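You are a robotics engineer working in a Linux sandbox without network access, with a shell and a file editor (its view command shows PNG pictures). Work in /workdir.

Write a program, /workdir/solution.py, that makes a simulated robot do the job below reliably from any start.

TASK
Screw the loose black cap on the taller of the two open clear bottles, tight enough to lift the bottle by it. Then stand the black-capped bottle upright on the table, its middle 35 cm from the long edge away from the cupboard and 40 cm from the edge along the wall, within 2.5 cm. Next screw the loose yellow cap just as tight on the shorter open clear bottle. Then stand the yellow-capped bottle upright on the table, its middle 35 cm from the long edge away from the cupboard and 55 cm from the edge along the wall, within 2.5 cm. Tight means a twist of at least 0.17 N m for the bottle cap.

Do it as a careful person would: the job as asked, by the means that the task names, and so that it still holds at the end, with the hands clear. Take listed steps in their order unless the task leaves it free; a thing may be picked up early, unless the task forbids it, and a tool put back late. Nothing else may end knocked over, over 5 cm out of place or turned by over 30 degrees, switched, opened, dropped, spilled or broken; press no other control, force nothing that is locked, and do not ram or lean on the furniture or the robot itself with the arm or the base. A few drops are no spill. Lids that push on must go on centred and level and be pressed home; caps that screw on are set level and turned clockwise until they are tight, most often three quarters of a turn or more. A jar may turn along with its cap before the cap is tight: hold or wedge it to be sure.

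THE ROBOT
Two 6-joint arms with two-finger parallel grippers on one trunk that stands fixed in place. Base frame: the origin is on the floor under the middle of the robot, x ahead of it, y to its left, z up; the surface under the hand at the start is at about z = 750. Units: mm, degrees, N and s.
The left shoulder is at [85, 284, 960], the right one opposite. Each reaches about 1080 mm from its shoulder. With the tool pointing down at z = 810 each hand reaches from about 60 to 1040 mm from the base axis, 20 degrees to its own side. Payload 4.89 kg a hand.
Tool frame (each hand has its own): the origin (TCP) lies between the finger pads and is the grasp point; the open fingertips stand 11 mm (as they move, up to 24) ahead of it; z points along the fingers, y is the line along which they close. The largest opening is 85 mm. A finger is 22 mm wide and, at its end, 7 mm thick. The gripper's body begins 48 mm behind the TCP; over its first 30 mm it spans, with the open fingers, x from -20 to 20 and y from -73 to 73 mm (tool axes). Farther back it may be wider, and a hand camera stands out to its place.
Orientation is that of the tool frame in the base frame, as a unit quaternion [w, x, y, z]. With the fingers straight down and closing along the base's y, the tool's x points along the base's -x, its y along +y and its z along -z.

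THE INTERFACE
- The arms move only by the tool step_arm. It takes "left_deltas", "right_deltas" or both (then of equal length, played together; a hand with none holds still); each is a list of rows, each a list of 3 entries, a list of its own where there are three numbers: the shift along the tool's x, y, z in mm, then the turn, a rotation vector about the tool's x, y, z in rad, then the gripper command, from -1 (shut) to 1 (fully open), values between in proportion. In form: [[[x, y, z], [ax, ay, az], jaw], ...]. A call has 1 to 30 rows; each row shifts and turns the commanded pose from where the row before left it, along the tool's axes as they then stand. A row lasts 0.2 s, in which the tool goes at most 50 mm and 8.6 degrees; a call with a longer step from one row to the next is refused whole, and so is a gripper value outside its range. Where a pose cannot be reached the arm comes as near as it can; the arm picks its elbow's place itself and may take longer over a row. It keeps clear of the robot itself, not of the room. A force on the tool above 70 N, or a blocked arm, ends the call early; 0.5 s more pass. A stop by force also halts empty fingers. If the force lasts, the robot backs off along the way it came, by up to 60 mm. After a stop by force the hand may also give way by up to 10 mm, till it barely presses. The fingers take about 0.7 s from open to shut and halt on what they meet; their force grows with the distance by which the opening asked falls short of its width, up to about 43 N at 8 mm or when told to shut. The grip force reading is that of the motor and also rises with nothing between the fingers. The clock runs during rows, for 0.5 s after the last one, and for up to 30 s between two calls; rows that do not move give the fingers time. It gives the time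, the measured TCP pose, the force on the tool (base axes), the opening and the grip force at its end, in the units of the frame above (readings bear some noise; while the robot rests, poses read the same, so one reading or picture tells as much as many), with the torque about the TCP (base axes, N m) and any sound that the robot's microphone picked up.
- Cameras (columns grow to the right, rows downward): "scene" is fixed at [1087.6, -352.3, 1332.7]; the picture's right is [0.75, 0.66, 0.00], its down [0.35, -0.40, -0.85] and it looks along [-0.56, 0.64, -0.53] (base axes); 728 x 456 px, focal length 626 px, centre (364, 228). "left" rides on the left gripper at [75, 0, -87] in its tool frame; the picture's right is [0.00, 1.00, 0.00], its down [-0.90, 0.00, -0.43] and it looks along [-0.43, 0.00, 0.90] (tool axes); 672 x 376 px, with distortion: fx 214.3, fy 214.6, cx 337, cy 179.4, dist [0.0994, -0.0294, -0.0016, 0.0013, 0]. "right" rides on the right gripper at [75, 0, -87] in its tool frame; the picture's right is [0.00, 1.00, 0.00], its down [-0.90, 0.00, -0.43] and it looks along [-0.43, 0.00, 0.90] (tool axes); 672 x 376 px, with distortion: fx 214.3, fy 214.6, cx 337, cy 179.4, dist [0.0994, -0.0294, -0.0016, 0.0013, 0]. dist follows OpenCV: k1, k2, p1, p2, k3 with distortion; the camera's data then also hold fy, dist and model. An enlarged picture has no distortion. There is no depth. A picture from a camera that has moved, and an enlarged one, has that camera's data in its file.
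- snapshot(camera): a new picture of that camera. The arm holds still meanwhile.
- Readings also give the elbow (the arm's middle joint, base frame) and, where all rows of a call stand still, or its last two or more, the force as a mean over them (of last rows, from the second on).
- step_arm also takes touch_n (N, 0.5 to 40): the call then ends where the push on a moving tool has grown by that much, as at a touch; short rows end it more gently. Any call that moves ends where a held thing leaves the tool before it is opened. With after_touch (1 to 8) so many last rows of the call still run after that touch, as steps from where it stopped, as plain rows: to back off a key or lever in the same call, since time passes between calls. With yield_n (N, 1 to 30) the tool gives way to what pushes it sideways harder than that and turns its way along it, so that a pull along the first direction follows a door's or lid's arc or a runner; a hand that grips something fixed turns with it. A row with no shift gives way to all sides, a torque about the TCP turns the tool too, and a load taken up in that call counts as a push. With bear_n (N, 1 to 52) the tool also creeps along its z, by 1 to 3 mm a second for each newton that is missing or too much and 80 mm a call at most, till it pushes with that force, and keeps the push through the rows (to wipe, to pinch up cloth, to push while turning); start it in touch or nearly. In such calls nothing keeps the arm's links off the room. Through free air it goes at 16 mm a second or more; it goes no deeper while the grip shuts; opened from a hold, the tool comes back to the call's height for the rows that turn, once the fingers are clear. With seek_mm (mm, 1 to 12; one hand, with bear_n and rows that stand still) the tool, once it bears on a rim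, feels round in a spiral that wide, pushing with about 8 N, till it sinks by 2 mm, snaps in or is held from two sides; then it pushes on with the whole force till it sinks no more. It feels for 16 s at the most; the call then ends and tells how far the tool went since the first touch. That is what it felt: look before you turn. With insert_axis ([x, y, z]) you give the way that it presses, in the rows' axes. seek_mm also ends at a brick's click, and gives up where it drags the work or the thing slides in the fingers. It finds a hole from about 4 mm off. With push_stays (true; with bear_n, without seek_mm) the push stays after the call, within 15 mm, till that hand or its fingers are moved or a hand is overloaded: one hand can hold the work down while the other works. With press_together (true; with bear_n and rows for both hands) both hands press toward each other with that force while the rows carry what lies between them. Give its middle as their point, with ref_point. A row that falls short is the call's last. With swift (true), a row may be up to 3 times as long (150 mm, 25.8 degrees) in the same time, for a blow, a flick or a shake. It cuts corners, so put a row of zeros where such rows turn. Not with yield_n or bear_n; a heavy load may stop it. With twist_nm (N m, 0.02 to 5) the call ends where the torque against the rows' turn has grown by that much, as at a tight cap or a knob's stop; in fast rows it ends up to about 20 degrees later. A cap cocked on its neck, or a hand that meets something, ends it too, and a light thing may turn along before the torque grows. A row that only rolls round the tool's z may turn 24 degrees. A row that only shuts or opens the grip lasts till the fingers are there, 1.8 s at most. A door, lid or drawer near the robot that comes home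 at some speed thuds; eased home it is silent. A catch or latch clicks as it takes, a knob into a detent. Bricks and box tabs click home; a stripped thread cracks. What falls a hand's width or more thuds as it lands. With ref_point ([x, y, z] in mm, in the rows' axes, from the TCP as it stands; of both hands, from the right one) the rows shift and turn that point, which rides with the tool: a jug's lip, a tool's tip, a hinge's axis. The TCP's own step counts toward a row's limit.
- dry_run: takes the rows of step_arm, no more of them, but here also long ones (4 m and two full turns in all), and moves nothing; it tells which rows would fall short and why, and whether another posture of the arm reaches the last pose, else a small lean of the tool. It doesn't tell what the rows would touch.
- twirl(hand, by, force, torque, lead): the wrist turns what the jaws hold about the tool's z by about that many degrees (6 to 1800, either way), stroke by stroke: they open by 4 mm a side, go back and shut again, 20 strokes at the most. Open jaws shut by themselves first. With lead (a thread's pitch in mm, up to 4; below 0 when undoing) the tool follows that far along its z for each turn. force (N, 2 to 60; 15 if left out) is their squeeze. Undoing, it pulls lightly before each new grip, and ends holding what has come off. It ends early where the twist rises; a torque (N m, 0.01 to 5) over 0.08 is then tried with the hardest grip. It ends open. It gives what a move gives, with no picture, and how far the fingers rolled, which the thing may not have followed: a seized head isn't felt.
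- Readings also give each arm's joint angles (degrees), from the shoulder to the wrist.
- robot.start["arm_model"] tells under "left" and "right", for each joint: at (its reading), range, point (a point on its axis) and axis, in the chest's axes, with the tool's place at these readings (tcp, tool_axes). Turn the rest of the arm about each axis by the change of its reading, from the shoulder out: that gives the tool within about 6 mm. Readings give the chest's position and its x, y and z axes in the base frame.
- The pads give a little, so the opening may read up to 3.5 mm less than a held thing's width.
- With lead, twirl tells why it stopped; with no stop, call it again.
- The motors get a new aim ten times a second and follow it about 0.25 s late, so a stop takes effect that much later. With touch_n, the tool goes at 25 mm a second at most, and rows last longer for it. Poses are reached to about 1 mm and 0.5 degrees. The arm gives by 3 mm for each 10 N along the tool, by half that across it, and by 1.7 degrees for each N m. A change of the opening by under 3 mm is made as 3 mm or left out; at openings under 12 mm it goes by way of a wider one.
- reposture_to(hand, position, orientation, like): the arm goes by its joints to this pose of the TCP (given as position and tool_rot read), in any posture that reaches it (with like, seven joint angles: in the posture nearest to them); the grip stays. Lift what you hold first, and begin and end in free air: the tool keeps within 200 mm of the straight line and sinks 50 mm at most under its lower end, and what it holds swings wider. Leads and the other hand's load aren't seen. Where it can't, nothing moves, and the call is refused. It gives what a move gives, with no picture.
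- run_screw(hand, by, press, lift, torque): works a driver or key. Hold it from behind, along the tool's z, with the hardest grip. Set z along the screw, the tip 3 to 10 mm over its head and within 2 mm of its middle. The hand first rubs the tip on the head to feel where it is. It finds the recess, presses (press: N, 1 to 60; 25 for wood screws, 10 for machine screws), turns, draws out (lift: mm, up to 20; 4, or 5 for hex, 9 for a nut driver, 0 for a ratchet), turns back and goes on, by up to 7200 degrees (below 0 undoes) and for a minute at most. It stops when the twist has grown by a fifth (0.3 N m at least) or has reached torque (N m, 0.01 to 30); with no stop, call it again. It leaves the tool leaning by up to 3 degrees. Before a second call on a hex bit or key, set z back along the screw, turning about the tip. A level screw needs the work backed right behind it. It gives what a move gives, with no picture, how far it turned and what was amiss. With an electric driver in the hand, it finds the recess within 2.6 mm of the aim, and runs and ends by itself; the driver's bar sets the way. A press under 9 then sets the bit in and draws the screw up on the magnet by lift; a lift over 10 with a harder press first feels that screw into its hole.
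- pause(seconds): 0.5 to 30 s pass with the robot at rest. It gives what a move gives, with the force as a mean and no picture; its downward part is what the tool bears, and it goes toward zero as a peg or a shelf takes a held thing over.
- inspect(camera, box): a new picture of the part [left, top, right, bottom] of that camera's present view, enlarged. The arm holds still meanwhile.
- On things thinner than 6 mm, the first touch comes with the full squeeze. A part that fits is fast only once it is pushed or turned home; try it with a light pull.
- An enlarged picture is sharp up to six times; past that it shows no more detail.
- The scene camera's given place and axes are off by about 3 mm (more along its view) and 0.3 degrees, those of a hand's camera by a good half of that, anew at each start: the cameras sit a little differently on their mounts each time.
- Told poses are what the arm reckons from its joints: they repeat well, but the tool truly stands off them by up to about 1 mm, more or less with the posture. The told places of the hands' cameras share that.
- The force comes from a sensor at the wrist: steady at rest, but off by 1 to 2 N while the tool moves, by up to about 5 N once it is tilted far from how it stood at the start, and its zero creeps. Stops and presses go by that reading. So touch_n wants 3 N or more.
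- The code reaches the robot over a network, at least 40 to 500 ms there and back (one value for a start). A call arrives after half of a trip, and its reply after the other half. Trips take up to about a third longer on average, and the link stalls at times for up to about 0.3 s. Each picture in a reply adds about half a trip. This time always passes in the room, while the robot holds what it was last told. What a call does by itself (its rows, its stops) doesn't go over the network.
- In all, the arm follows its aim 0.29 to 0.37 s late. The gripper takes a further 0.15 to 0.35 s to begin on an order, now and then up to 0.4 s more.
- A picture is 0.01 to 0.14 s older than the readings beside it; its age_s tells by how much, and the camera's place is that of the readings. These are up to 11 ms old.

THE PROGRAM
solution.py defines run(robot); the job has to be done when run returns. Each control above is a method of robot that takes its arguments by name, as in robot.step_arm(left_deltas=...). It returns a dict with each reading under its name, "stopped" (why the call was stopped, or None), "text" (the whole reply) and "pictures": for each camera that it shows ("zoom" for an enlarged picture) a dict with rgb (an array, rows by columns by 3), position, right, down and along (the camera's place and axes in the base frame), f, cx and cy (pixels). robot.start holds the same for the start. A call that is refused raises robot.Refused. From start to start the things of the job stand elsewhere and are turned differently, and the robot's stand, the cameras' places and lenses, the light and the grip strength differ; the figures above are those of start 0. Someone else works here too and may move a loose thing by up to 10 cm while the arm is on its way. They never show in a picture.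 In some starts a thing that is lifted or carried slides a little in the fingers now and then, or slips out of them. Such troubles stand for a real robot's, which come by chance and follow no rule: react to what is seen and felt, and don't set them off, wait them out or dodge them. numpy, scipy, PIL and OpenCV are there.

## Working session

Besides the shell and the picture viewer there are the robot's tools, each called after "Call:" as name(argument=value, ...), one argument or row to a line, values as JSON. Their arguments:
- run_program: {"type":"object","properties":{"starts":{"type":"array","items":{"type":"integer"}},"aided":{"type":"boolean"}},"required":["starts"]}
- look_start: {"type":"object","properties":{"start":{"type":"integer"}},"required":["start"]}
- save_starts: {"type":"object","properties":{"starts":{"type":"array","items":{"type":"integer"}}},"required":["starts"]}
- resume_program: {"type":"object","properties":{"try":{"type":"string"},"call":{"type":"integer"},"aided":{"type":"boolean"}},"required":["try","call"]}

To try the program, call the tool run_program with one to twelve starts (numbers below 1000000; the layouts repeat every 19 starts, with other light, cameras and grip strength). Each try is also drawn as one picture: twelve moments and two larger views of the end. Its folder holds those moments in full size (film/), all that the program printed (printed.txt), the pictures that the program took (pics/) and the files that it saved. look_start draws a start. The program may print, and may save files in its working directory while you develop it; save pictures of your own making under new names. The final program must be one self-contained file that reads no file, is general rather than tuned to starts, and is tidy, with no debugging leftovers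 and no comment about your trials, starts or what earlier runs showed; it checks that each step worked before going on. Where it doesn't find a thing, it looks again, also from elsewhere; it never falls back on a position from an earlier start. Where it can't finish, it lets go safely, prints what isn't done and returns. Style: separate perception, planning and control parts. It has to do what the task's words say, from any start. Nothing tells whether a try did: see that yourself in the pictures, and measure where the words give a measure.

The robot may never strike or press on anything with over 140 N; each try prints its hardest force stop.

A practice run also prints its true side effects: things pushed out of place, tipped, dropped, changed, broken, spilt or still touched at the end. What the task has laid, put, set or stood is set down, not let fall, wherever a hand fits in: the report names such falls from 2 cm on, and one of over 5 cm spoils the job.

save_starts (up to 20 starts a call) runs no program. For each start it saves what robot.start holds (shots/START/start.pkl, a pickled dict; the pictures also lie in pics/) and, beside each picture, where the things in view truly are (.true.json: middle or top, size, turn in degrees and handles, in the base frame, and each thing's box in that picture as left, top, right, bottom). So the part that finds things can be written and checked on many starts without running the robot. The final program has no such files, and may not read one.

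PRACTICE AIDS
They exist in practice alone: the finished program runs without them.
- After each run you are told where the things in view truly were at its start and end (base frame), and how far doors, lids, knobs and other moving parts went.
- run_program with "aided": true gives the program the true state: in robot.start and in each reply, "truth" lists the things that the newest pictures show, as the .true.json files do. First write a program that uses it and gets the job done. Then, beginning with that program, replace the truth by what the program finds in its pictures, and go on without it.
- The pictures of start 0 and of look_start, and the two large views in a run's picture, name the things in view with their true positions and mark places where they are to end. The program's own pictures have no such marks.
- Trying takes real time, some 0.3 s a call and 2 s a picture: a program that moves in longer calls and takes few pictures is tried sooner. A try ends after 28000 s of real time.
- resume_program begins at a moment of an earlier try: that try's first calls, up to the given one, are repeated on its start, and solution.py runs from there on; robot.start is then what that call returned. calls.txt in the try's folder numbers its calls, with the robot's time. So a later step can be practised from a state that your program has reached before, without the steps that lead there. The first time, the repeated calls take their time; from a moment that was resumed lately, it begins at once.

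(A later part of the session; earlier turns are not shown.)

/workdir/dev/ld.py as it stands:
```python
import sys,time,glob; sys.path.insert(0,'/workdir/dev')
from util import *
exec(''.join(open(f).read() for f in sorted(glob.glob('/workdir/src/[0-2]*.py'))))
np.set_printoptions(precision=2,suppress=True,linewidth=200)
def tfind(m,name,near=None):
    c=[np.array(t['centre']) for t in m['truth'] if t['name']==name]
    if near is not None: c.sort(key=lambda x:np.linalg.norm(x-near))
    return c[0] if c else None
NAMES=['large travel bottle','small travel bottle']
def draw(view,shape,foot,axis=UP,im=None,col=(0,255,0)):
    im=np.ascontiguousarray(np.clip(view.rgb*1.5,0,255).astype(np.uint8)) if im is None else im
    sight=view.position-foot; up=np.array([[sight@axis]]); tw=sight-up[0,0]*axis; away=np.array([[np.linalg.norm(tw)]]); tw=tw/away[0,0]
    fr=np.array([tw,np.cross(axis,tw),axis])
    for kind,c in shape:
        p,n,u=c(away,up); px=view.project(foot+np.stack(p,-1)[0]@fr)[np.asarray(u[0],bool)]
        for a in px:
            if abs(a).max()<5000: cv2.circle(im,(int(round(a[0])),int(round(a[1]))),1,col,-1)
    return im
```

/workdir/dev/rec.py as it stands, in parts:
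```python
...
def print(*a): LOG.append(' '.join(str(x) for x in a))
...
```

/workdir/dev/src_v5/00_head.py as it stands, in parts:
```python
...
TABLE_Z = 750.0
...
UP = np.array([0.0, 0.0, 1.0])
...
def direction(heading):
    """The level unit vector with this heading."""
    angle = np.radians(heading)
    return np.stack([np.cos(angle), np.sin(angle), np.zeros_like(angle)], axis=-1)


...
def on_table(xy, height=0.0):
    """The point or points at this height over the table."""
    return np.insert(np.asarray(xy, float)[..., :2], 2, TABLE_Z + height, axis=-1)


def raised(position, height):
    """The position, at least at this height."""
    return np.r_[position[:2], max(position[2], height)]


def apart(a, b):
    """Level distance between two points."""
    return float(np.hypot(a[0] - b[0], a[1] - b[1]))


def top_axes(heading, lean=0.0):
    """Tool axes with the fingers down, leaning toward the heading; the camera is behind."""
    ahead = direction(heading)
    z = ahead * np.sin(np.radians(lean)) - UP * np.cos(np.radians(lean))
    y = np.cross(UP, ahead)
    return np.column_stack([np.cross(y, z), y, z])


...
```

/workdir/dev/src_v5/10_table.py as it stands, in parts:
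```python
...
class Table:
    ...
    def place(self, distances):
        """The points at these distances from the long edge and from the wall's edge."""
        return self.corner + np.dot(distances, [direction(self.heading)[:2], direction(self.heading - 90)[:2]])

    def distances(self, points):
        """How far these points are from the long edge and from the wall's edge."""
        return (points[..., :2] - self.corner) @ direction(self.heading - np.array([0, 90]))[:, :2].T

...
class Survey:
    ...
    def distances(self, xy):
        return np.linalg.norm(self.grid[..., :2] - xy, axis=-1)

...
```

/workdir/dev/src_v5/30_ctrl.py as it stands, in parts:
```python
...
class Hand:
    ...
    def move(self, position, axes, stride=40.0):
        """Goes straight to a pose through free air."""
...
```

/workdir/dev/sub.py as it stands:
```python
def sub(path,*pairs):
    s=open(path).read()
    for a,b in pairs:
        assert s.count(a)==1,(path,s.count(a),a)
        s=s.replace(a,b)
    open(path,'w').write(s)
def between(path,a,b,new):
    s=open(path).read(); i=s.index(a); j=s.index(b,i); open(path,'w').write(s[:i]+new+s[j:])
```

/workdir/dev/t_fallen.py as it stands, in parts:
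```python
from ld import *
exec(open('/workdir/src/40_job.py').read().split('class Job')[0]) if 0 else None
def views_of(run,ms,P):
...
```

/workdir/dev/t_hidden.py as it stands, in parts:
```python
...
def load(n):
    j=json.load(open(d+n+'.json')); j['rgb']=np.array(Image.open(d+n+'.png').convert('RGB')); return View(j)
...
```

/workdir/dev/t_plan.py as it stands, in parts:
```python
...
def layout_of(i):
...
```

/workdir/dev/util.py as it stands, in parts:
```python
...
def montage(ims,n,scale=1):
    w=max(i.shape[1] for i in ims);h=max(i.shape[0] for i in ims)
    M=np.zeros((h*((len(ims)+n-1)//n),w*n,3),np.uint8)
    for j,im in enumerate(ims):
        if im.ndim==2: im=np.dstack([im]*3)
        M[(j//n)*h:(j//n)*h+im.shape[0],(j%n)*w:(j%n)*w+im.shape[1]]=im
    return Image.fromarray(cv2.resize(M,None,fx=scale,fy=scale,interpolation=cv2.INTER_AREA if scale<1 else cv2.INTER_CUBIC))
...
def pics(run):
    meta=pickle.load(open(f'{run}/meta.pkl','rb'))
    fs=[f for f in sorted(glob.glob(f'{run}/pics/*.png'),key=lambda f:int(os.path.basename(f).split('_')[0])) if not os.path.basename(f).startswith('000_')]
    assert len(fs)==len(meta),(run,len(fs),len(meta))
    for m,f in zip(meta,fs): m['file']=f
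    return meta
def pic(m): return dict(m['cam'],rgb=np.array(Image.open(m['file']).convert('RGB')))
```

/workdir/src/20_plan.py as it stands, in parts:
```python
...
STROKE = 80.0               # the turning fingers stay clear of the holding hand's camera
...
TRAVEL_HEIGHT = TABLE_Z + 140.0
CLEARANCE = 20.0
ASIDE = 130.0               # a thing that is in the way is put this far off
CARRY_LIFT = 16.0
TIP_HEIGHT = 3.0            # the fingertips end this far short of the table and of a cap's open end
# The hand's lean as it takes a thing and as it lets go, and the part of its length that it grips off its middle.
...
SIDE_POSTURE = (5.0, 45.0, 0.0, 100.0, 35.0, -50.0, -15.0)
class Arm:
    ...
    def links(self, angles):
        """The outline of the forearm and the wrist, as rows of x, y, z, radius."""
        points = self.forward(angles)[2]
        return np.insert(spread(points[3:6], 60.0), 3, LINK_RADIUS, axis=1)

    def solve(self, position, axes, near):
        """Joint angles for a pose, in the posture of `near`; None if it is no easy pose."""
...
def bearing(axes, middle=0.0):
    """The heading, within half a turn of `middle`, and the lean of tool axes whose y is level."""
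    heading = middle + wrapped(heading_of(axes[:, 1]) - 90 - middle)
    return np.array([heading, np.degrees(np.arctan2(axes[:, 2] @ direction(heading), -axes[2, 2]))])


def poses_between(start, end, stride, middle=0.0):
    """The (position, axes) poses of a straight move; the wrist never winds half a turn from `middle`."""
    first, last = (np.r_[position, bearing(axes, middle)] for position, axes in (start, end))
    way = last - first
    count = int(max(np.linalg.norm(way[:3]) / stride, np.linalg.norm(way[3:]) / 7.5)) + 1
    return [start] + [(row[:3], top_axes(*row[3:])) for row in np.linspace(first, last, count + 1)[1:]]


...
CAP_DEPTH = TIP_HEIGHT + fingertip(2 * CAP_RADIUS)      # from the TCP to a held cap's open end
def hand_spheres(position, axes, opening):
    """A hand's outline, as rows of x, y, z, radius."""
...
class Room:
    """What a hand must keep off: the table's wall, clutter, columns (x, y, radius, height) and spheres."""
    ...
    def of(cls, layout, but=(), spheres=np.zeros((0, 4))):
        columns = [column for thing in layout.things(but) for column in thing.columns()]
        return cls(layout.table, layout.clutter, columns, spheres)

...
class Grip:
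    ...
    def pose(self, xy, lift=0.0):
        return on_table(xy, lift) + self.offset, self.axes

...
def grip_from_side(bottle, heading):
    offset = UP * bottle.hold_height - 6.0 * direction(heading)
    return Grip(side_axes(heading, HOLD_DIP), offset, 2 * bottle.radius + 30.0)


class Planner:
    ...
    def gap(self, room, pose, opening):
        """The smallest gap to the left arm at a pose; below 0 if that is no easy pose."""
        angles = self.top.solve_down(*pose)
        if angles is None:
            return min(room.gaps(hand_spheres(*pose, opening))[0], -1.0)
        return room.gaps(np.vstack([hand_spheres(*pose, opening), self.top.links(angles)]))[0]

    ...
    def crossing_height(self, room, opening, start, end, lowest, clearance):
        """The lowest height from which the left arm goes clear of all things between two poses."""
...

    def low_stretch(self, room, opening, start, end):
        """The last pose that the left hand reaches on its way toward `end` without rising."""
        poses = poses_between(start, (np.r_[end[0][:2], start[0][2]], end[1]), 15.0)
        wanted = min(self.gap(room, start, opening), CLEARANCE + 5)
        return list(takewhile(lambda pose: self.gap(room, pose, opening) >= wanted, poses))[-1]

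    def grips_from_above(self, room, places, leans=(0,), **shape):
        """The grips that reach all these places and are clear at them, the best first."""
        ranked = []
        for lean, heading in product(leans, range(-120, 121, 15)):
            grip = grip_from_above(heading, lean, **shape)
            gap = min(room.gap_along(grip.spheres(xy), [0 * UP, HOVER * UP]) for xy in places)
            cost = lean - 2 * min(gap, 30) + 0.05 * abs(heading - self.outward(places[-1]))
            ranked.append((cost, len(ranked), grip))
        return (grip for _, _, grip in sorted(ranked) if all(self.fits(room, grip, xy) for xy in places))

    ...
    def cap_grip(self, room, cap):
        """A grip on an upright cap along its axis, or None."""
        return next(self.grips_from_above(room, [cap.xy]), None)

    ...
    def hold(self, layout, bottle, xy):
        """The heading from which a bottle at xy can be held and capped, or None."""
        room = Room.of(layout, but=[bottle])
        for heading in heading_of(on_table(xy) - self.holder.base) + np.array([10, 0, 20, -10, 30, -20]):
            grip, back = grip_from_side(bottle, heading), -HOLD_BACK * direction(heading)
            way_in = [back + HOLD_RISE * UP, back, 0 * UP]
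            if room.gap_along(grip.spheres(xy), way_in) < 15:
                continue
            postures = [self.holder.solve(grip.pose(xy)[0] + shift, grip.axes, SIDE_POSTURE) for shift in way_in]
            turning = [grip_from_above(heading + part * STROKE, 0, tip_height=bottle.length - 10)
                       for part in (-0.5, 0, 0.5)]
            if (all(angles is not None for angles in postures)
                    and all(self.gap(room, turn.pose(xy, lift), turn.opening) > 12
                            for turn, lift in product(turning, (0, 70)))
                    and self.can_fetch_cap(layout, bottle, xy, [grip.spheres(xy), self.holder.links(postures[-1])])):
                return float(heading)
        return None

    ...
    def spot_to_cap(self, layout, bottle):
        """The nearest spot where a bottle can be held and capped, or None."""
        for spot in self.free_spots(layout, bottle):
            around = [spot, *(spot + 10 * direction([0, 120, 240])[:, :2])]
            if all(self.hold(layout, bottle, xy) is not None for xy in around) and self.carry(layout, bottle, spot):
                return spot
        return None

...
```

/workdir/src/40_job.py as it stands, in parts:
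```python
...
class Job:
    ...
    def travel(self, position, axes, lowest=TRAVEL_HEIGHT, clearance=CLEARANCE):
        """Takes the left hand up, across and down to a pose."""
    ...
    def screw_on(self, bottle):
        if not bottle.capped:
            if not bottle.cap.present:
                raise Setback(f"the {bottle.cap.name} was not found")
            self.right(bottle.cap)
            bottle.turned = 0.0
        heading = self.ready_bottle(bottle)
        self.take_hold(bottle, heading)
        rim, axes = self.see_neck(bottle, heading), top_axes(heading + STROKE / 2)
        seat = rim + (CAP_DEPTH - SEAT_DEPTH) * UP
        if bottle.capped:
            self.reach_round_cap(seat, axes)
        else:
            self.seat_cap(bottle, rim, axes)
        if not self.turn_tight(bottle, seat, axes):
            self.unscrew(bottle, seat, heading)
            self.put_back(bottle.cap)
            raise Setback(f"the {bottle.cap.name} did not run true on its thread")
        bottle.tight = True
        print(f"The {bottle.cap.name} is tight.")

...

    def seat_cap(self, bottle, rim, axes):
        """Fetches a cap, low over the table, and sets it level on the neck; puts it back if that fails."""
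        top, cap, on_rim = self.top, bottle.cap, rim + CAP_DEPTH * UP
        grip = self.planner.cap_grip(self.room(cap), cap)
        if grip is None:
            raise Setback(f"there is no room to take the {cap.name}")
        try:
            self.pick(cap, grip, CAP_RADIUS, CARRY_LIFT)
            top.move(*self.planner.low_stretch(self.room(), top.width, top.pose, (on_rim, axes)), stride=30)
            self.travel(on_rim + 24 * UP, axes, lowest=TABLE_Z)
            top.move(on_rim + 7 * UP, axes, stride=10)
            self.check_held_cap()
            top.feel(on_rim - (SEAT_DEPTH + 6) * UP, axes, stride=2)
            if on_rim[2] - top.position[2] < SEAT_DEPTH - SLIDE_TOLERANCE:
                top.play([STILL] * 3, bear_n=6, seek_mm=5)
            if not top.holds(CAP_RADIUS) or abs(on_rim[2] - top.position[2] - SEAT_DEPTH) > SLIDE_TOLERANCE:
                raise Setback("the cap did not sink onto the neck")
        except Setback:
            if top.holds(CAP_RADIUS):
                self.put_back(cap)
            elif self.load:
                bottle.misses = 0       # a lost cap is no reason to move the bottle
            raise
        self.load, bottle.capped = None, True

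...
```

```bash
cd /workdir/dev && cat > t_hop.py <<'E'
from t_plan import *
def scenes(i):
    P,L=layout_of(i); table=L.table
    for b in L.bottles:
        h=P.hold(L,b,b.xy)
        if h is None: b.xy=P.spot_to_cap(L,b); h=P.hold(L,b,b.xy)
        g=grip_from_side(b,h); pose=g.pose(b.xy)
        H=np.vstack([hand_spheres(*pose,2*b.radius),P.holder.links(P.holder.solve(*pose,SIDE_POSTURE))])
        grip=P.cap_grip(Room.of(L,[b.cap],H),b.cap); b.cap.present=False
        yield P,L,b,h,H,grip
        b.capped=b.tight=True; b.xy=table.place(b.place)
def one(i):
    out=[]
    for P,L,b,h,H,grip in scenes(i):
        room=Room.of(L,[],H); start=grip.pose(b.cap.xy,CARRY_LIFT); axes=top_axes(h+STROKE/2); on_rim=on_table(b.xy,b.length+CAP_DEPTH)
        low=P.low_stretch(room,24,start,(on_rim,axes))
        z=P.crossing_height(room,24,low,(on_rim+24*UP,axes),TABLE_Z,CLEARANCE)
        out.append('h%3.0f grip%4.0f low %3.0f cross %3.0f turn %3.0f height %3.0f edge %3.0f'%(h,bearing(grip.axes)[0],apart(low[0],start[0]),apart(low[0],b.xy),abs(bearing(low[1])[0]-h-STROKE/2),max(z,low[0][2])-CAP_DEPTH-750,L.table.distances(low[0])[0]))
    return '%2d '%i+' | '.join(out)
if __name__=='__main__':
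    from multiprocessing import Pool
    print(*Pool().map(one,range(19)),sep='\n')
E
python3 t_hop.py
```

```text
 0 h 23 grip -75 low   6 cross 110 turn 130 height 136 edge 123 | h 43 grip -30 low  31 cross  93 turn  85 height  91 edge 136
 1 h 51 grip -15 low  11 cross 152 turn  99 height 121 edge 130 | h 37 grip -30 low  71 cross 156 turn  74 height 106 edge 183
 2 h 73 grip -15 low  13 cross 104 turn 114 height 121 edge 127 | h 41 grip -30 low  60 cross  90 turn  67 height  91 edge 150
 3 h 70 grip -15 low  20 cross  94 turn 103 height 136 edge 136 | h 38 grip -30 low  23 cross 147 turn  94 height 106 edge 140
 4 h 48 grip -15 low  33 cross 123 turn  81 height 136 edge 146 | h 43 grip -30 low   0 cross 151 turn 113 height 166 edge 120
 5 h 63 grip -15 low   7 cross 112 turn 110 height 136 edge 126 | h 38 grip -30 low  39 cross 157 turn  87 height  91 edge 155
 6 h 71 grip -15 low  13 cross 101 turn 111 height 136 edge 132 | h 39 grip -30 low  23 cross 148 turn  95 height 121 edge 141
 7 h 59 grip -15 low  26 cross 115 turn  93 height 136 edge 143 | h 39 grip -30 low  11 cross 151 turn 102 height 106 edge 130
 8 h 57 grip -15 low  19 cross 126 turn  97 height 121 edge 137 | h 37 grip -30 low  28 cross 114 turn  85 height  91 edge 138
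 9 h 50 grip -15 low  46 cross 114 turn  75 height 136 edge 151 | h 38 grip -30 low  83 cross 124 turn  65 height  91 edge 182
10 h 51 grip -15 low   0 cross 150 turn 106 height 166 edge 120 | h 42 grip -45 low   0 cross 141 turn 127 height 151 edge 120
11 h 51 grip -15 low  11 cross 149 turn  99 height 121 edge 130 | h 43 grip -30 low  21 cross 149 turn  99 height 136 edge 141
12 h 61 grip -15 low  46 cross 102 turn  79 height 136 edge 152 | h 40 grip -30 low  34 cross 138 turn  88 height  91 edge 147
13 h 35 grip -15 low  58 cross 145 turn  64 height 121 edge 163 | h 37 grip -30 low  65 cross  98 turn  64 height  91 edge 154
14 h 48 grip -15 low 190 cross 102 turn  36 height 121 edge 218 | h 64 grip -60 low   0 cross  66 turn 164 height  91 edge 120
15 h 47 grip -15 low  62 cross 111 turn  66 height 121 edge 162 | h 39 grip -30 low  43 cross 119 turn  80 height  91 edge 152
16 h 51 grip -15 low   0 cross 150 turn 106 height 166 edge 120 | h 37 grip -30 low  64 cross  96 turn  64 height  91 edge 143
17 h 62 grip -30 low   6 cross 102 turn 124 height 121 edge 121 | h 40 grip -30 low  34 cross  93 turn  80 height  91 edge 138
18 h 49 grip -15 low  41 cross 152 turn  82 height 121 edge 159 | h 40 grip -30 low  48 cross 133 turn  80 height  91 edge 157
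```

```bash
cd /workdir && PYTHONPATH=dev:$PYTHONPATH python3 - <<'E'
from sub import *
between('src/20_plan.py', "    def low_stretch(", "    def grips_from_above(", '''    def way_to_neck(self, room, opening, start, on_rim, heading):
        """The pose beside a held bottle to which a cap is brought without rising, and the axes to set it on with.

        They leave the shortest way and the least turn to be made high over the table.
        """
        wanted, ways = min(self.gap(room, start, opening), CLEARANCE), []
        for part, side in product((-0.5, 0.5), range(0, 360, 20)):
            aim = np.r_[on_rim[:2], start[0][2]] + BESIDE * direction(side), top_axes(heading + part * STROKE)
            poses = takewhile(lambda pose: self.gap(room, pose, opening) >= wanted, poses_between(start, aim, 12.0))
            last = list(poses)[-1]
            ways.append((apart(last[0], on_rim) + abs(bearing(last[1]) - bearing(aim[1]))[0], len(ways), last, aim[1]))
        return min(ways)[2:]

''')
sub('src/20_plan.py', ("CARRY_LIFT = 16.0\n", "BESIDE = 65.0               # a cap is raised this far from its bottle\nCARRY_LIFT = 16.0\n"))
E
grep -n "def way_to_neck" -A18 src/20_plan.py; cd dev; python3 - <<'E'
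s=open('t_hop.py').read()
s=s.replace("low=P.low_stretch(room,24,start,(on_rim,axes))","t0=time.time(); low,axes=P.way_to_neck(room,24,start,on_rim,h); t0=time.time()-t0")
s=s.replace("abs(bearing(low[1])[0]-h-STROKE/2)","abs(bearing(low[1])[0]-bearing(axes)[0])")
s=s.replace("L.table.distances(low[0])[0]))","L.table.distances(low[0])[0])+' %+d up%3.0f x%3.0f %.1fs'%(round(bearing(axes)[0]-h),min(P.gap(room,(low[0]+k*UP,low[1]),24) for k in np.linspace(0,z-low[0][2],12)),min(P.gap(room,p,24) for p in poses_between((raised(low[0],z),low[1]),(raised(on_rim+24*UP,z),axes),10)),t0))")
open('t_hop.py','w').write(s)
E
python3 t_hop.py
```

```text
216:    def way_to_neck(self, room, opening, start, on_rim, heading):
217-        """The pose beside a held bottle to which a cap is brought without rising, and the axes to set it on with.
218-
219-        They leave the shortest way and the least turn to be made high over the table.
220-        """
221-        wanted, ways = min(self.gap(room, start, opening), CLEARANCE), []
222-        for part, side in product((-0.5, 0.5), range(0, 360, 20)):
223-            aim = np.r_[on_rim[:2], start[0][2]] + BESIDE * direction(side), top_axes(heading + part * STROKE)
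224-            poses = takewhile(lambda pose: self.gap(room, pose, opening) >= wanted, poses_between(start, aim, 12.0))
225-            last = list(poses)[-1]
226-            ways.append((apart(last[0], on_rim) + abs(bearing(last[1]) - bearing(aim[1]))[0], len(ways), last, aim[1]))
227-        return min(ways)[2:]
228-
229-    def grips_from_above(self, room, places, leans=(0,), **shape):
230-        """The grips that reach all these places and are clear at them, the best first."""
231-        ranked = []
232-        for lean, heading in product(leans, range(-120, 121, 15)):
233-            grip = grip_from_above(heading, lean, **shape)
234-            gap = min(room.gap_along(grip.spheres(xy), [0 * UP, HOVER * UP]) for xy in places)
 0 h 23 grip -75 low  23 cross  99 turn  45 height 121 edge 141 -40 up 23 x 20 0.2s | h 43 grip -30 low  53 cross  82 turn  12 height  91 edge 166 -40 up 22 x 21 0.3s
 1 h 51 grip -15 low  36 cross 130 turn  19 height 136 edge 156 -40 up 21 x 24 0.2s | h 37 grip -30 low 137 cross 103 turn  10 height 106 edge 255 -40 up 21 x 21 0.4s
 2 h 73 grip -15 low  44 cross  83 turn  27 height 136 edge 118 -40 up 21 x 28 0.2s | h 41 grip -30 low  69 cross  85 turn   8 height  91 edge 167 -40 up 27 x 21 0.4s
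 3 h 70 grip -15 low  34 cross  88 turn  26 height 136 edge 154 -40 up 23 x 28 0.2s | h 38 grip -30 low  69 cross 109 turn  16 height 121 edge 189 -40 up 20 x 26 0.2s
 4 h 48 grip -15 low  79 cross  90 turn  10 height 136 edge 197 -40 up 21 x 28 0.3s | h 43 grip -30 low  11 cross 140 turn  29 height 166 edge 131 -40 up 24 x 27 0.2s
 5 h 63 grip -15 low  35 cross  92 turn  23 height 136 edge 155 -40 up 21 x 28 0.2s | h 38 grip -30 low 128 cross  87 turn   9 height  91 edge 247 -40 up 20 x 21 0.4s
 6 h 71 grip -15 low  31 cross  90 turn  26 height 136 edge 151 -40 up 21 x 28 0.2s | h 39 grip -30 low  33 cross 138 turn  21 height 136 edge 153 -40 up 21 x 21 0.2s
 7 h 59 grip -15 low  66 cross  87 turn  14 height 136 edge 186 -40 up 20 x 28 0.2s | h 39 grip -30 low  48 cross 120 turn  20 height 121 edge 167 -40 up 21 x 24 0.2s
 8 h 57 grip -15 low  58 cross  97 turn  16 height 136 edge 178 -40 up 22 x 28 0.2s | h 37 grip -30 low  78 cross  80 turn   8 height  91 edge 191 -40 up 23 x 21 0.3s
 9 h 50 grip -15 low  64 cross  96 turn   8 height 136 edge 170 -40 up 22 x 28 0.3s | h 38 grip -30 low 138 cross  81 turn   4 height  91 edge 243 -40 up 22 x 21 0.5s
10 h 51 grip -15 low   0 cross 150 turn  26 height 166 edge 120 -40 up 30 x 21 0.1s | h 42 grip -45 low  12 cross 130 turn  43 height 151 edge 132 -40 up 21 x 22 0.1s
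11 h 51 grip -15 low  46 cross 119 turn  17 height 121 edge 166 -40 up 20 x 21 0.2s | h 43 grip -30 low  36 cross 135 turn  28 height 151 edge 156 -40 up 21 x 23 0.2s
12 h 61 grip -15 low  54 cross  95 turn  13 height 136 edge 164 -40 up 26 x 28 0.3s | h 40 grip -30 low 108 cross  79 turn   6 height  91 edge 222 -40 up 21 x 21 0.4s
13 h 35 grip -15 low 118 cross  99 turn   4 height 136 edge 229 -40 up 21 x 28 0.4s | h 37 grip -30 low  92 cross  75 turn  15 height  91 edge 181 -40 up 21 x 21 0.4s
14 h 48 grip -15 low 191 cross 101 turn   4 height 121 edge 219 -40 up 27 x 20 0.8s | h 64 grip -60 low  16 cross  62 turn  56 height 106 edge 110 -40 up 20 x 25 0.2s
15 h 47 grip -15 low  92 cross  89 turn  12 height 136 edge 200 -40 up 20 x 28 0.4s | h 39 grip -30 low 104 cross  79 turn   7 height  91 edge 218 -40 up 21 x 21 0.3s
16 h 51 grip -15 low   0 cross 150 turn  26 height 166 edge 120 -40 up 30 x 21 0.1s | h 37 grip -30 low  75 cross  86 turn   6 height  91 edge 156 -40 up 27 x 21 0.4s
17 h 62 grip -30 low  35 cross  83 turn  32 height 136 edge 106 -40 up 20 x 28 0.2s | h 40 grip -30 low  56 cross  82 turn  11 height  91 edge 168 -40 up 24 x 21 0.3s
18 h 49 grip -15 low  84 cross 118 turn  14 height 121 edge 204 -40 up 21 x 20 0.3s | h 40 grip -30 low 115 cross  80 turn   5 height  91 edge 227 -40 up 21 x 21 0.4s
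```

```bash
cd /workdir && PYTHONPATH=dev:$PYTHONPATH python3 - <<'E'
from sub import *
sub('src/20_plan.py', ("wanted, ways = min(self.gap(room, start, opening), CLEARANCE), []", "wanted, ways = min(self.gap(room, start, opening), NEAR_CLEARANCE), []"),
 ("CLEARANCE = 20.0\n", "CLEARANCE = 20.0\nNEAR_CLEARANCE = 12.0       # round a held bottle, which has been seen from near\n"),
 ("turn.pose(xy, lift), turn.opening) > 12\n", "turn.pose(xy, lift), turn.opening) > NEAR_CLEARANCE\n"))
E
cd dev; sed -i 's/TABLE_Z,CLEARANCE)/TABLE_Z,NEAR_CLEARANCE)/' t_hop.py; python3 t_hop.py
```

```text
 0 h 23 grip -75 low  40 cross  86 turn  29 height  91 edge 156 -40 up 13 x  9 0.2s | h 43 grip -30 low 107 cross  65 turn   0 height  76 edge 214 +40 up 23 x 16 0.3s
 1 h 51 grip -15 low  72 cross 101 turn  13 height  91 edge 191 -40 up 12 x 12 0.2s | h 37 grip -30 low 184 cross  70 turn   2 height  76 edge 300 -40 up 13 x 14 0.5s
 2 h 73 grip -15 low  80 cross  65 turn   0 height 106 edge 191 +40 up 19 x 13 0.3s | h 41 grip -30 low 130 cross  65 turn   0 height  76 edge 226 +40 up 23 x 17 0.4s
 3 h 70 grip -15 low  35 cross  79 turn  13 height 106 edge 149 -40 up 14 x 12 0.3s | h 38 grip -30 low 128 cross  69 turn   2 height  76 edge 247 -40 up 13 x 14 0.3s
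 4 h 48 grip -15 low  80 cross  87 turn   7 height 106 edge 196 -40 up 17 x 14 0.3s | h 43 grip -30 low  22 cross 129 turn  25 height 136 edge 142 -40 up 12 x 14 0.2s
 5 h 63 grip -15 low  48 cross  80 turn  13 height 106 edge 168 -40 up 14 x 13 0.2s | h 38 grip -30 low 153 cross  70 turn   2 height  76 edge 270 -40 up 13 x 14 0.4s
 6 h 71 grip -15 low  41 cross  82 turn  20 height 106 edge 161 -40 up 17 x 13 0.2s | h 39 grip -30 low  57 cross 120 turn  18 height 106 edge 177 -40 up 12 x 12 0.2s
 7 h 59 grip -15 low  68 cross  81 turn   9 height 106 edge 186 -40 up 14 x 13 0.3s | h 39 grip -30 low 118 cross  68 turn  10 height  76 edge 237 -40 up 15 x 14 0.3s
 8 h 57 grip -15 low  81 cross  81 turn  13 height 106 edge 201 -40 up 15 x 13 0.2s | h 37 grip -30 low  80 cross  73 turn   3 height  76 edge 189 -40 up 16 x 14 0.3s
 9 h 50 grip -15 low 153 cross  65 turn   0 height 106 edge 260 +40 up 20 x 13 0.3s | h 38 grip -30 low 150 cross  73 turn   2 height  76 edge 253 -40 up 14 x 14 0.5s
10 h 51 grip -15 low  12 cross 139 turn  23 height 136 edge 131 -40 up 17 x 12 0.1s | h 42 grip -45 low  22 cross 122 turn  37 height 121 edge 141 -40 up 12 x 14 0.2s
11 h 51 grip -15 low  80 cross  92 turn  11 height 106 edge 200 -40 up 13 x 15 0.2s | h 43 grip -30 low  48 cross 126 turn  24 height 121 edge 167 -40 up 14 x 17 0.2s
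12 h 61 grip -15 low 144 cross  65 turn   0 height 106 edge 256 +40 up 13 x 12 0.3s | h 40 grip -30 low 120 cross  72 turn   3 height  76 edge 233 -40 up 13 x 14 0.4s
13 h 35 grip -15 low 131 cross  89 turn   3 height 106 edge 240 -40 up 17 x 14 0.4s | h 37 grip -30 low 143 cross  65 turn   0 height  61 edge 236 +40 up 23 x 12 0.4s
14 h 48 grip -15 low 266 cross  65 turn   0 height 106 edge 302 +40 up 21 x 13 0.8s | h 64 grip -60 low  24 cross  65 turn   7 height  76 edge 102 -40 up 13 x 13 0.2s
15 h 47 grip -15 low 166 cross  65 turn   0 height 106 edge 270 +40 up 22 x 14 0.4s | h 39 grip -30 low 106 cross  72 turn   3 height  76 edge 218 -40 up 14 x 14 0.4s
16 h 51 grip -15 low  12 cross 139 turn  23 height 136 edge 131 -40 up 17 x 12 0.1s | h 37 grip -30 low 173 cross  65 turn   0 height  76 edge 238 +40 up 14 x 14 0.4s
17 h 62 grip -30 low  46 cross  77 turn  26 height 106 edge 101 -40 up 15 x 12 0.2s | h 40 grip -30 low 111 cross  65 turn   0 height  61 edge 218 +40 up 23 x 11 0.3s
18 h 49 grip -15 low 120 cross  90 turn   9 height  91 edge 240 -40 up 12 x  9 0.4s | h 40 grip -30 low 127 cross  72 turn   2 height  76 edge 238 -40 up 14 x 14 0.4s
```

```bash
cd /workdir && PYTHONPATH=dev:$PYTHONPATH python3 - <<'E'
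from sub import *
sub('src/20_plan.py',
 ("NEAR_CLEARANCE = 12.0       # round a held bottle, which has been seen from near\n", "NEAR_CLEARANCE = 15.0       # on a cap's way to its neck\n"),
 ("turn.pose(xy, lift), turn.opening) > NEAR_CLEARANCE\n", "turn.pose(xy, lift), turn.opening) > 12\n"))
sub('src/40_job.py',
 ("            self.seat_cap(bottle, rim, axes)\n", "            self.seat_cap(bottle, rim, heading)\n"),
 ("    def seat_cap(self, bottle, rim, axes):", "    def seat_cap(self, bottle, rim, heading):"),
 ("""            top.move(*self.planner.low_stretch(self.room(), top.width, top.pose, (on_rim, axes)), stride=30)
            self.travel(on_rim + 24 * UP, axes, lowest=TABLE_Z)
""", """            beside, axes = self.planner.way_to_neck(self.room(), top.width, top.pose, on_rim, heading)
            top.move(*beside, stride=30)
            self.travel(on_rim + 18 * UP, axes, on_rim[2] + 18, NEAR_CLEARANCE)
"""))
E
./mk.sh dev/rec.py; awk 'length>120' src/*.py; cd dev; sed -i 's/on_rim+24\*UP/on_rim+18*UP/g; s/,TABLE_Z,NEAR_CLEARANCE)/,on_rim[2]+18,NEAR_CLEARANCE)/' t_hop.py; python3 t_hop.py
```

```text
1611 solution.py
 0 h 23 grip -75 low  34 cross  90 turn  38 height 124 edge 151 -40 up 18 x 16 0.2s | h 43 grip -30 low  47 cross  77 turn   7 height  88 edge 144 -40 up 18 x 16 0.3s
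 1 h 51 grip -15 low  48 cross 120 turn  17 height 124 edge 168 -40 up 16 x 16 0.2s | h 37 grip -30 low 183 cross  73 turn   4 height  88 edge 300 -40 up 17 x 16 0.5s
 2 h 73 grip -15 low  44 cross  82 turn  20 height 124 edge 119 -40 up 18 x 16 0.3s | h 41 grip -30 low 130 cross  65 turn   0 height  88 edge 226 +40 up 23 x 16 0.4s
 3 h 70 grip -15 low  34 cross  84 turn  19 height 124 edge 153 -40 up 17 x 16 0.2s | h 38 grip -30 low 127 cross  71 turn   6 height  88 edge 247 -40 up 16 x 16 0.3s
 4 h 48 grip -15 low  80 cross  87 turn   7 height 124 edge 196 -40 up 17 x 16 0.3s | h 43 grip -30 low  22 cross 131 turn  27 height 133 edge 141 -40 up 15 x 16 0.2s
 5 h 63 grip -15 low  46 cross  84 turn  19 height 124 edge 166 -40 up 18 x 16 0.2s | h 38 grip -30 low 152 cross  73 turn   5 height  88 edge 270 -40 up 17 x 16 0.4s
 6 h 71 grip -15 low  41 cross  82 turn  20 height 124 edge 161 -40 up 17 x 16 0.2s | h 39 grip -30 low  46 cross 129 turn  20 height 118 edge 166 -40 up 18 x 17 0.2s
 7 h 59 grip -15 low  71 cross  82 turn  18 height 124 edge 191 -40 up 18 x 16 0.3s | h 39 grip -30 low 119 cross  71 turn   7 height  88 edge 239 -40 up 16 x 16 0.3s
 8 h 57 grip -15 low  70 cross  88 turn  13 height 124 edge 190 -40 up 18 x 16 0.2s | h 37 grip -30 low  80 cross  73 turn   3 height  88 edge 189 -40 up 16 x 16 0.3s
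 9 h 50 grip -15 low  75 cross  85 turn   6 height 124 edge 178 -40 up 15 x 16 0.3s | h 38 grip -30 low 151 cross  69 turn  11 height  88 edge 254 -40 up 16 x 16 0.5s
10 h 51 grip -15 low  12 cross 139 turn  23 height 154 edge 131 -40 up 17 x 16 0.1s | h 42 grip -45 low  11 cross 130 turn  40 height 148 edge 130 -40 up 17 x 18 0.2s
11 h 51 grip -15 low  68 cross 101 turn  13 height 124 edge 188 -40 up 16 x 16 0.2s | h 43 grip -30 low  45 cross 130 turn  24 height 133 edge 164 -40 up 16 x 22 0.2s
12 h 61 grip -15 low 122 cross  65 turn   0 height 124 edge 234 +40 up 19 x 16 0.3s | h 40 grip -30 low 118 cross  77 turn   7 height  88 edge 233 -40 up 19 x 16 0.4s
13 h 35 grip -15 low 131 cross  89 turn   3 height 124 edge 240 -40 up 17 x 16 0.4s | h 37 grip -30 low 143 cross  65 turn   0 height  88 edge 236 +40 up 23 x 16 0.4s
14 h 48 grip -15 low 266 cross  65 turn   0 height 124 edge 302 +40 up 21 x 16 0.8s | h 64 grip -60 low  17 cross  64 turn  28 height  88 edge 107 -40 up 15 x 16 0.2s
15 h 47 grip -15 low  90 cross  91 turn   6 height 124 edge 198 -40 up 18 x 16 0.4s | h 39 grip -30 low 107 cross  68 turn  14 height  88 edge 216 -40 up 16 x 16 0.4s
16 h 51 grip -15 low  12 cross 139 turn  23 height 154 edge 131 -40 up 17 x 16 0.1s | h 37 grip -30 low 129 cross  65 turn   0 height  88 edge 210 +40 up 23 x 16 0.4s
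17 h 62 grip -30 low  46 cross  77 turn  26 height 124 edge 101 -40 up 15 x 16 0.2s | h 40 grip -30 low  59 cross  74 turn   5 height  88 edge 166 -40 up 16 x 16 0.3s
18 h 49 grip -15 low 108 cross  98 turn  11 height 124 edge 228 -40 up 16 x 16 0.3s | h 40 grip -30 low 125 cross  78 turn   6 height  88 edge 239 -40 up 19 x 16 0.4s
```

Call:
run_program(
  starts=[3422,942659,878745,337071,124,122],
  aided=true,
)

```text
start 3422: the program ran to its end; ended at 930 s after 512 calls; force stops 0; side effects: none; picture: runs/023_start3422/film.png
truly, at the start (base frame, mm): large travel bottle middle [694.0, 219.0, 803.0], turned -116.0 degrees; table top top [1000.0, 25.0, 750.0], turned 0.0 degrees; small travel bottle middle [724.0, -21.0, 785.0], turned -159.0 degrees; bottle cap middle [650.0, 280.0, 758.0], turned 0.0 degrees; bottle cap middle [650.0, 110.0, 758.0], turned 0.0 degrees; jar lid middle [890.0, -150.0, 779.0], turned 0.0 degrees; bottle cap middle [900.0, -280.0, 831.0], turned -85.0 degrees; travel jar middle [890.0, -150.0, 766.0], turned 0.0 degrees
truly, at the end (base frame, mm): large travel bottle middle [884.0, 249.0, 803.0], turned -118.0 degrees; table top top [1000.0, 25.0, 750.0], turned 0.0 degrees; small travel bottle middle [883.0, 100.0, 785.0], turned -157.0 degrees; bottle cap middle [883.0, 100.0, 816.0], turned 111.0 degrees; bottle cap middle [900.0, -280.0, 831.0], turned -85.0 degrees; bottle cap middle [884.0, 249.0, 851.0], turned 19.0 degrees; jar lid middle [890.0, -150.0, 779.0], turned 0.0 degrees; medium travel bottle middle [900.0, -280.0, 793.0], turned -85.0 degrees; travel jar middle [890.0, -150.0, 766.0], turned 0.0 degrees; kitchen scale tare button middle [854.0, -515.0, 769.0], slid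 to -0.0 (shut 0.0, open 2.0)
truly, parts that move: kitchen scale tare button slides from 0 (shut) to 2 (open) mm: -0 at the start, -0 to -0 on the way, -0 at the end; white spray button slides from 0 (shut) to 5 (open) mm: -0 at the start, -0 to -0 on the way, -0 at the end; blue spray button slides from 0 (shut) to 5 (open) mm: -0 at the start, -0 to -0 on the way, -0 at the end; pump swivel turns from 0 (shut) to 360 (open) degrees: 0 at the start, 0 to 0 on the way, 0 at the end; soap pump slides from 0 (shut) to 11 (open) mm: -0 at the start, -0 to -0 on the way, -0 at the end
['the held thing slipped out.', 'the held thing slipped out.', 'The job is done.'] 927.9

start 942659: the program ran to its end; ended at 615 s after 393 calls; force stops 0; side effects: none; picture: runs/023_start942659/film.png
truly, at the start (base frame, mm): large travel bottle middle [753.0, 174.0, 803.0], turned 96.0 degrees; table top top [1000.0, 25.0, 750.0], turned 0.0 degrees; small travel bottle middle [786.0, 4.0, 785.0], turned 167.0 degrees; bottle cap middle [650.0, 280.0, 758.0], turned 0.0 degrees; bottle cap middle [650.0, 110.0, 758.0], turned 0.0 degrees; jar lid middle [890.0, -150.0, 779.0], turned 0.0 degrees; bottle cap middle [900.0, -280.0, 831.0], turned -85.0 degrees
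truly, at the end (base frame, mm): large travel bottle middle [884.0, 254.0, 803.0], turned 95.0 degrees; table top top [1000.0, 25.0, 750.0], turned 0.0 degrees; small travel bottle middle [883.0, 104.0, 785.0], turned 168.0 degrees; bottle cap middle [883.0, 104.0, 816.0], turned 28.0 degrees; bottle cap middle [900.0, -280.0, 831.0], turned -85.0 degrees; medium travel bottle middle [900.0, -280.0, 793.0], turned -85.0 degrees; bottle cap middle [884.0, 254.0, 851.0], turned 23.0 degrees; jar lid middle [890.0, -150.0, 779.0], turned 0.0 degrees; travel jar middle [890.0, -150.0, 766.0], turned 0.0 degrees; kitchen scale tare button middle [854.0, -515.0, 769.0], slid to -0.0 (shut 0.0, open 2.0)
truly, parts that move: kitchen scale tare button slides from 0 (shut) to 2 (open) mm: -0 at the start, -0 to -0 on the way, -0 at the end; white spray button slides from 0 (shut) to 5 (open) mm: -0 at the start, -0 to -0 on the way, -0 at the end; blue spray button slides from 0 (shut) to 5 (open) mm: -0 at the start, -0 to -0 on the way, -0 at the end
['The job is done.'] 613.7

start 878745: the program ran to its end; ended at 588 s after 391 calls; force stops 0; side effects: none; picture: runs/023_start878745/film.png
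truly, at the start (base frame, mm): large travel bottle middle [781.0, 130.0, 803.0], turned -27.0 degrees; table top top [1000.0, -25.0, 750.0], turned 0.0 degrees; small travel bottle middle [680.0, 1.0, 785.0], turned 45.0 degrees; bottle cap middle [650.0, 230.0, 758.0], turned 0.0 degrees; bottle cap middle [650.0, 60.0, 758.0], turned 0.0 degrees
truly, at the end (base frame, mm): large travel bottle middle [884.0, 203.0, 803.0], turned -28.0 degrees; table top top [1000.0, -25.0, 750.0], turned 0.0 degrees; small travel bottle middle [881.0, 53.0, 785.0], turned 46.0 degrees; bottle cap middle [881.0, 53.0, 816.0], turned 85.0 degrees; bottle cap middle [900.0, -330.0, 831.0], turned -85.0 degrees; bottle cap middle [884.0, 203.0, 851.0], turned 23.0 degrees; jar lid middle [890.0, -200.0, 779.0], turned 0.0 degrees; medium travel bottle middle [900.0, -330.0, 793.0], turned -85.0 degrees; travel jar middle [890.0, -200.0, 766.0], turned 0.0 degrees
truly, parts that move: white spray button slides from 0 (shut) to 5 (open) mm: -0 at the start, -0 to -0 on the way, -0 at the end; blue spray button slides from 0 (shut) to 5 (open) mm: -0 at the start, -0 to -0 on the way, -0 at the end
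['The job is done.'] 587.3

start 337071: the program ran to its end; ended at 723 s after 403 calls; force stops 0; side effects: none; picture: runs/023_start337071/film.png
truly, at the start (base frame, mm): large travel bottle middle [798.0, 220.0, 803.0], turned 85.0 degrees; table top top [1000.0, 25.0, 750.0], turned 0.0 degrees; small travel bottle middle [816.0, 74.0, 785.0], turned 32.0 degrees; bottle cap middle [650.0, 280.0, 758.0], turned 0.0 degrees; bottle cap middle [650.0, 110.0, 758.0], turned 0.0 degrees; jar lid middle [890.0, -150.0, 779.0], turned 0.0 degrees; travel jar middle [890.0, -150.0, 766.0], turned 0.0 degrees; bottle cap middle [900.0, -280.0, 831.0], turned -85.0 degrees
truly, at the end (base frame, mm): large travel bottle middle [881.0, 250.0, 803.0], turned 83.0 degrees; table top top [1000.0, 25.0, 750.0], turned 0.0 degrees; small travel bottle middle [882.0, 102.0, 785.0], turned 30.0 degrees; bottle cap middle [882.0, 102.0, 816.0], turned 32.0 degrees; bottle cap middle [900.0, -280.0, 831.0], turned -85.0 degrees; medium travel bottle middle [900.0, -280.0, 793.0], turned -85.0 degrees; bottle cap middle [881.0, 250.0, 851.0], turned 12.0 degrees; jar lid middle [890.0, -150.0, 779.0], turned 0.0 degrees; travel jar middle [890.0, -150.0, 766.0], turned 0.0 degrees; kitchen scale tare button middle [854.0, -515.0, 769.0], slid to -0.0 (shut 0.0, open 2.0)
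truly, parts that move: kitchen scale tare button slides from 0 (shut) to 2 (open) mm: -0 at the start, -0 to -0 on the way, -0 at the end; white spray button slides from 0 (shut) to 5 (open) mm: -0 at the start, -0 to -0 on the way, -0 at the end; blue spray button slides from 0 (shut) to 5 (open) mm: -0 at the start, -0 to -0 on the way, -0 at the end
['The job is done.'] 720.8

start 124: the program ran to its end; ended at 563 s after 395 calls; force stops 0; side effects: none; picture: runs/023_start124/film.png
truly, at the start (base frame, mm): large travel bottle middle [750.0, 165.0, 803.0], turned 47.0 degrees; table top top [1000.0, -25.0, 750.0], turned 0.0 degrees; small travel bottle middle [788.0, 32.0, 785.0], turned 103.0 degrees; bottle cap middle [650.0, 60.0, 758.0], turned 0.0 degrees; bottle cap middle [650.0, 230.0, 758.0], turned 0.0 degrees; jar lid middle [890.0, -200.0, 779.0], turned 0.0 degrees; travel jar middle [890.0, -200.0, 766.0], turned 0.0 degrees; bottle cap middle [900.0, -330.0, 831.0], turned -85.0 degrees
truly, at the end (base frame, mm): large travel bottle middle [881.0, 202.0, 803.0], turned 45.0 degrees; table top top [1000.0, -25.0, 750.0], turned 0.0 degrees; small travel bottle middle [882.0, 52.0, 785.0], turned 101.0 degrees; bottle cap middle [882.0, 52.0, 816.0], turned 45.0 degrees; bottle cap middle [900.0, -330.0, 831.0], turned -85.0 degrees; bottle cap middle [881.0, 202.0, 851.0], turned 32.0 degrees; jar lid middle [890.0, -200.0, 779.0], turned 0.0 degrees; medium travel bottle middle [900.0, -330.0, 793.0], turned -85.0 degrees; travel jar middle [890.0, -200.0, 766.0], turned 0.0 degrees
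truly, parts that move: white spray button slides from 0 (shut) to 5 (open) mm: -0 at the start, -0 to -0 on the way, -0 at the end; blue spray button slides from 0 (shut) to 5 (open) mm: -0 at the start, -0 to -0 on the way, -0 at the end; pump swivel turns from 0 (shut) to 360 (open) degrees: 0 at the start, 0 to 0 on the way, 0 at the end; soap pump slides from 0 (shut) to 11 (open) mm: -0 at the start, -0 to -0 on the way, -0 at the end
['The job is done.'] 562.8

start 122: the program ran to its end; ended at 668 s after 397 calls; force stops 0; side effects: none; picture: runs/023_start122/film.png
truly, at the start (base frame, mm): large travel bottle middle [828.0, 160.0, 803.0], turned 55.0 degrees; table top top [1050.0, -25.0, 750.0], turned 0.0 degrees; small travel bottle middle [789.0, -89.0, 785.0], turned 7.0 degrees; bottle cap middle [700.0, 230.0, 758.0], turned 0.0 degrees; bottle cap middle [700.0, 60.0, 758.0], turned 0.0 degrees; bottle cap middle [950.0, -330.0, 831.0], turned -85.0 degrees; jar lid middle [940.0, -200.0, 779.0], turned 0.0 degrees
truly, at the end (base frame, mm): large travel bottle middle [931.0, 205.0, 803.0], turned 54.0 degrees; table top top [1050.0, -25.0, 750.0], turned 0.0 degrees; small travel bottle middle [930.0, 55.0, 785.0], turned 7.0 degrees; bottle cap middle [930.0, 55.0, 816.0], turned 26.0 degrees; bottle cap middle [931.0, 205.0, 851.0], turned 32.0 degrees; bottle cap middle [950.0, -330.0, 831.0], turned -85.0 degrees
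truly, parts that move: white spray button slides from 0 (shut) to 5 (open) mm: -0 at the start, -0 to -0 on the way, -0 at the end; blue spray button slides from 0 (shut) to 5 (open) mm: -0 at the start, -0 to -0 on the way, -0 at the end
['The job is done.'] 666.2
```

```bash
cd /workdir && for d in runs/023_*; do echo "== $d"; grep -h "held cap\|seat_cap \|press_home \|turn_tight \|left the tool\|righting\|fell short\|short" $d/log.txt | grep -v "shorter\|touch" | cut -c1-210 | sed 's/stopped in row/row/; s/; the commanded pose is now the measured one//; s/np\.//g' | tr -s ' ' | tr '\n' '|' | cut -c1-1500; echo; done; python3 - <<'E'
import pickle,glob,numpy as np
for d in sorted(glob.glob('runs/023_*')):
    C=pickle.load(open(d+'/calls.pkl','rb'))
    rows=[c for c in C if c[1].startswith(('seat_cap','travel<seat_cap')) and c[2]=='step_arm' and 'touch_n' not in c[3]]
    print(d,len(rows),'max left',max(np.linalg.norm(c[4]['left_wrist_force']) for c in rows).round(1),'right spread',[np.ptp([c[4]['right_wrist_force'] for c in rows if abs(c[0]-r0)<9],axis=0).round(1).tolist() for r0 in (rows[0][0],rows[-1][0])])
E
```

```text
== runs/023_start122
 54 held cap [63.8 -0.3]| 55 seat_cap [-0.1 0.7 -8.6]| 147 press_home (True, 0.43, array([ 0.8, -0.9, -0.6]))| 147 turn_tight (True, 361)| 250 held cap [52.5 -0.5]| 252 seat_cap [-0.9 -1.2 -8.8]| 340 press_home (True, 0.42, array([-0.5, -0.5, -0.2]))| 340 turn_tight (True, 362)|

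== runs/023_start124
 70 held cap [66.8 -0.2]| 72 seat_cap [ 0.5 2.2 -10. ]| 165 press_home (True, 0.37, array([ 1.5, -1.8, -0.6]))| 165 turn_tight (True, 363)| 254 held cap [48.8 0.9]| 256 seat_cap [ 0.4 -0.7 -8.3]| 339 press_home (True, 0.34, array([-0.3, -0.5, 0.5]))| 339 turn_tight (True, 363)|

== runs/023_start337071
 70 held cap [60.5 -0.2]| 72 seat_cap [ 1.1 -0.6 -9.9]| 166 press_home (True, 0.47, array([-0.5, 0.1, -0.6]))| 166 turn_tight (True, 362)| 255 held cap [51.5 -0.8]| 257 seat_cap [ 1.9 -2.5 -9.6]| 347 press_home (True, 0.44, array([ 0.7, -0.2, -1.2]))| 347 turn_tight (True, 363)|

== runs/023_start3422
 ! 64 129.1 pick<seat_cap<screw_on step_arm ['row 4 (left hand): the held thing left the tool'] [650.9, 280.9, 793.1] 0.0 38.5| ! 112 218.3 pick<seat_cap<screw_on step_arm ['row 4 (left hand): the held thing left the tool'] [649.6, 281.4, 792.5] 0.0 38.5| 165 held cap [66.7 0.4]| 167 seat_cap [ 1.1 -2.1 -10.2]| 266 press_home (True, 0.34, array([ 0.7, -0.5, 0.1]))| 266 turn_tight (True, 363)| 354 held cap [54.9 -0.1]| 356 seat_cap [-0.4 -1.3 -7.9]| 456 press_home (True, 0.38, array([ 0.3, -0.7, 0.4]))| 456 turn_tight (True, 366)|

== runs/023_start878745
 68 held cap [57.2 0.1]| 69 seat_cap [ -0. 0.7 -10. ]| 161 press_home (True, 0.54, array([-0.8, 0.3, 0.5]))| 161 turn_tight (True, 362)| 248 held cap [40.6 0.8]| 249 seat_cap [ 0.2 0.1 -8.6]| 334 press_home (True, 0.43, array([0. , 0.3, 0.2]))| 334 turn_tight (True, 362)|

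== runs/023_start942659
 68 held cap [70.2 -0.4]| 69 seat_cap [ 0.6 0.1 -10.1]| 160 press_home (True, 0.48, array([-0.6, -0.1, -0.5]))| 160 turn_tight (True, 363)| 248 held cap [57.4 -0.2]| 250 seat_cap [ 0.3 -2.1 -9.9]| 337 press_home (True, 0.42, array([-0.6, -0.3, -0.9]))| 337 turn_tight (True, 366)|

runs/023_start122 9 max left 1.1 right spread [[0.2, 1.2, 0.2], [1.9, 1.1, 1.0]]
runs/023_start124 11 max left 0.9 right spread [[0.2, 0.1, 0.1], [0.6, 0.8, 0.9]]
runs/023_start337071 11 max left 10.1 right spread [[0.6, 0.4, 0.2], [4.5, 3.7, 1.7]]
runs/023_start3422 10 max left 1.6 right spread [[0.3, 2.0, 4.5], [0.8, 1.1, 0.4]]
runs/023_start878745 8 max left 1.5 right spread [[0.7, 0.7, 0.4], [0.1, 0.1, 0.8]]
runs/023_start942659 9 max left 1.7 right spread [[0.1, 0.6, 0.4], [0.6, 0.3, 0.6]]
```

```bash
cd /workdir && python3 - <<'E'
import pickle,glob,re,numpy as np
for pat in ('runs/016_*','runs/023_*'):
    fits=[];seek=0;n=0;mx=0
    for d in sorted(glob.glob(pat)):
        t=open(d+'/log.txt').read()
        fits.append([m for m in re.findall(r'held cap \[ *([\d.]+)',t)])
        C=pickle.load(open(d+'/calls.pkl','rb'))
        seek+=sum('seek_mm' in c[3] for c in C); n+=len(fits[-1])
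        mx=max([mx]+[np.linalg.norm(c[4]['left_wrist_force']) for c in C if c[1].startswith(('seat_cap','travel<seat_cap')) and c[2]=='step_arm' and not c[3]])
    print(pat,fits,'seeks',seek,'of',n,'max force in free moves',round(mx,1))
E
python3 - <<'E'
import sys; sys.path.insert(0,'/workdir/dev')
from util import *
ims=[]
for d in sorted(glob.glob('/workdir/runs/023_*')):
    for m in pics(d):
        if m['tag'].startswith('check_held_cap'): ims.append(cv2.resize(pic(m)['rgb'],(336,188),interpolation=cv2.INTER_AREA))
montage(ims,4).save('/workdir/dev/held.png')
E
```

```text
runs/016_* [['53.2', '54.6'], ['56.5', '57.8'], ['64.9', '47.2'], ['52.2', '48.3'], ['50.8', '51.2'], ['46.1', '51.1'], ['58.5', '57.9'], ['52.6', '48.1'], ['60.5', '56.7'], ['60.9', '54.9']] seeks 13 of 20 max force in free moves 1.5
runs/023_* [['63.8', '52.5'], ['66.8', '48.8'], ['60.5', '51.5'], ['66.7', '54.9'], ['57.2', '40.6'], ['70.2', '57.4']] seeks 8 of 12 max force in free moves 1.6
```

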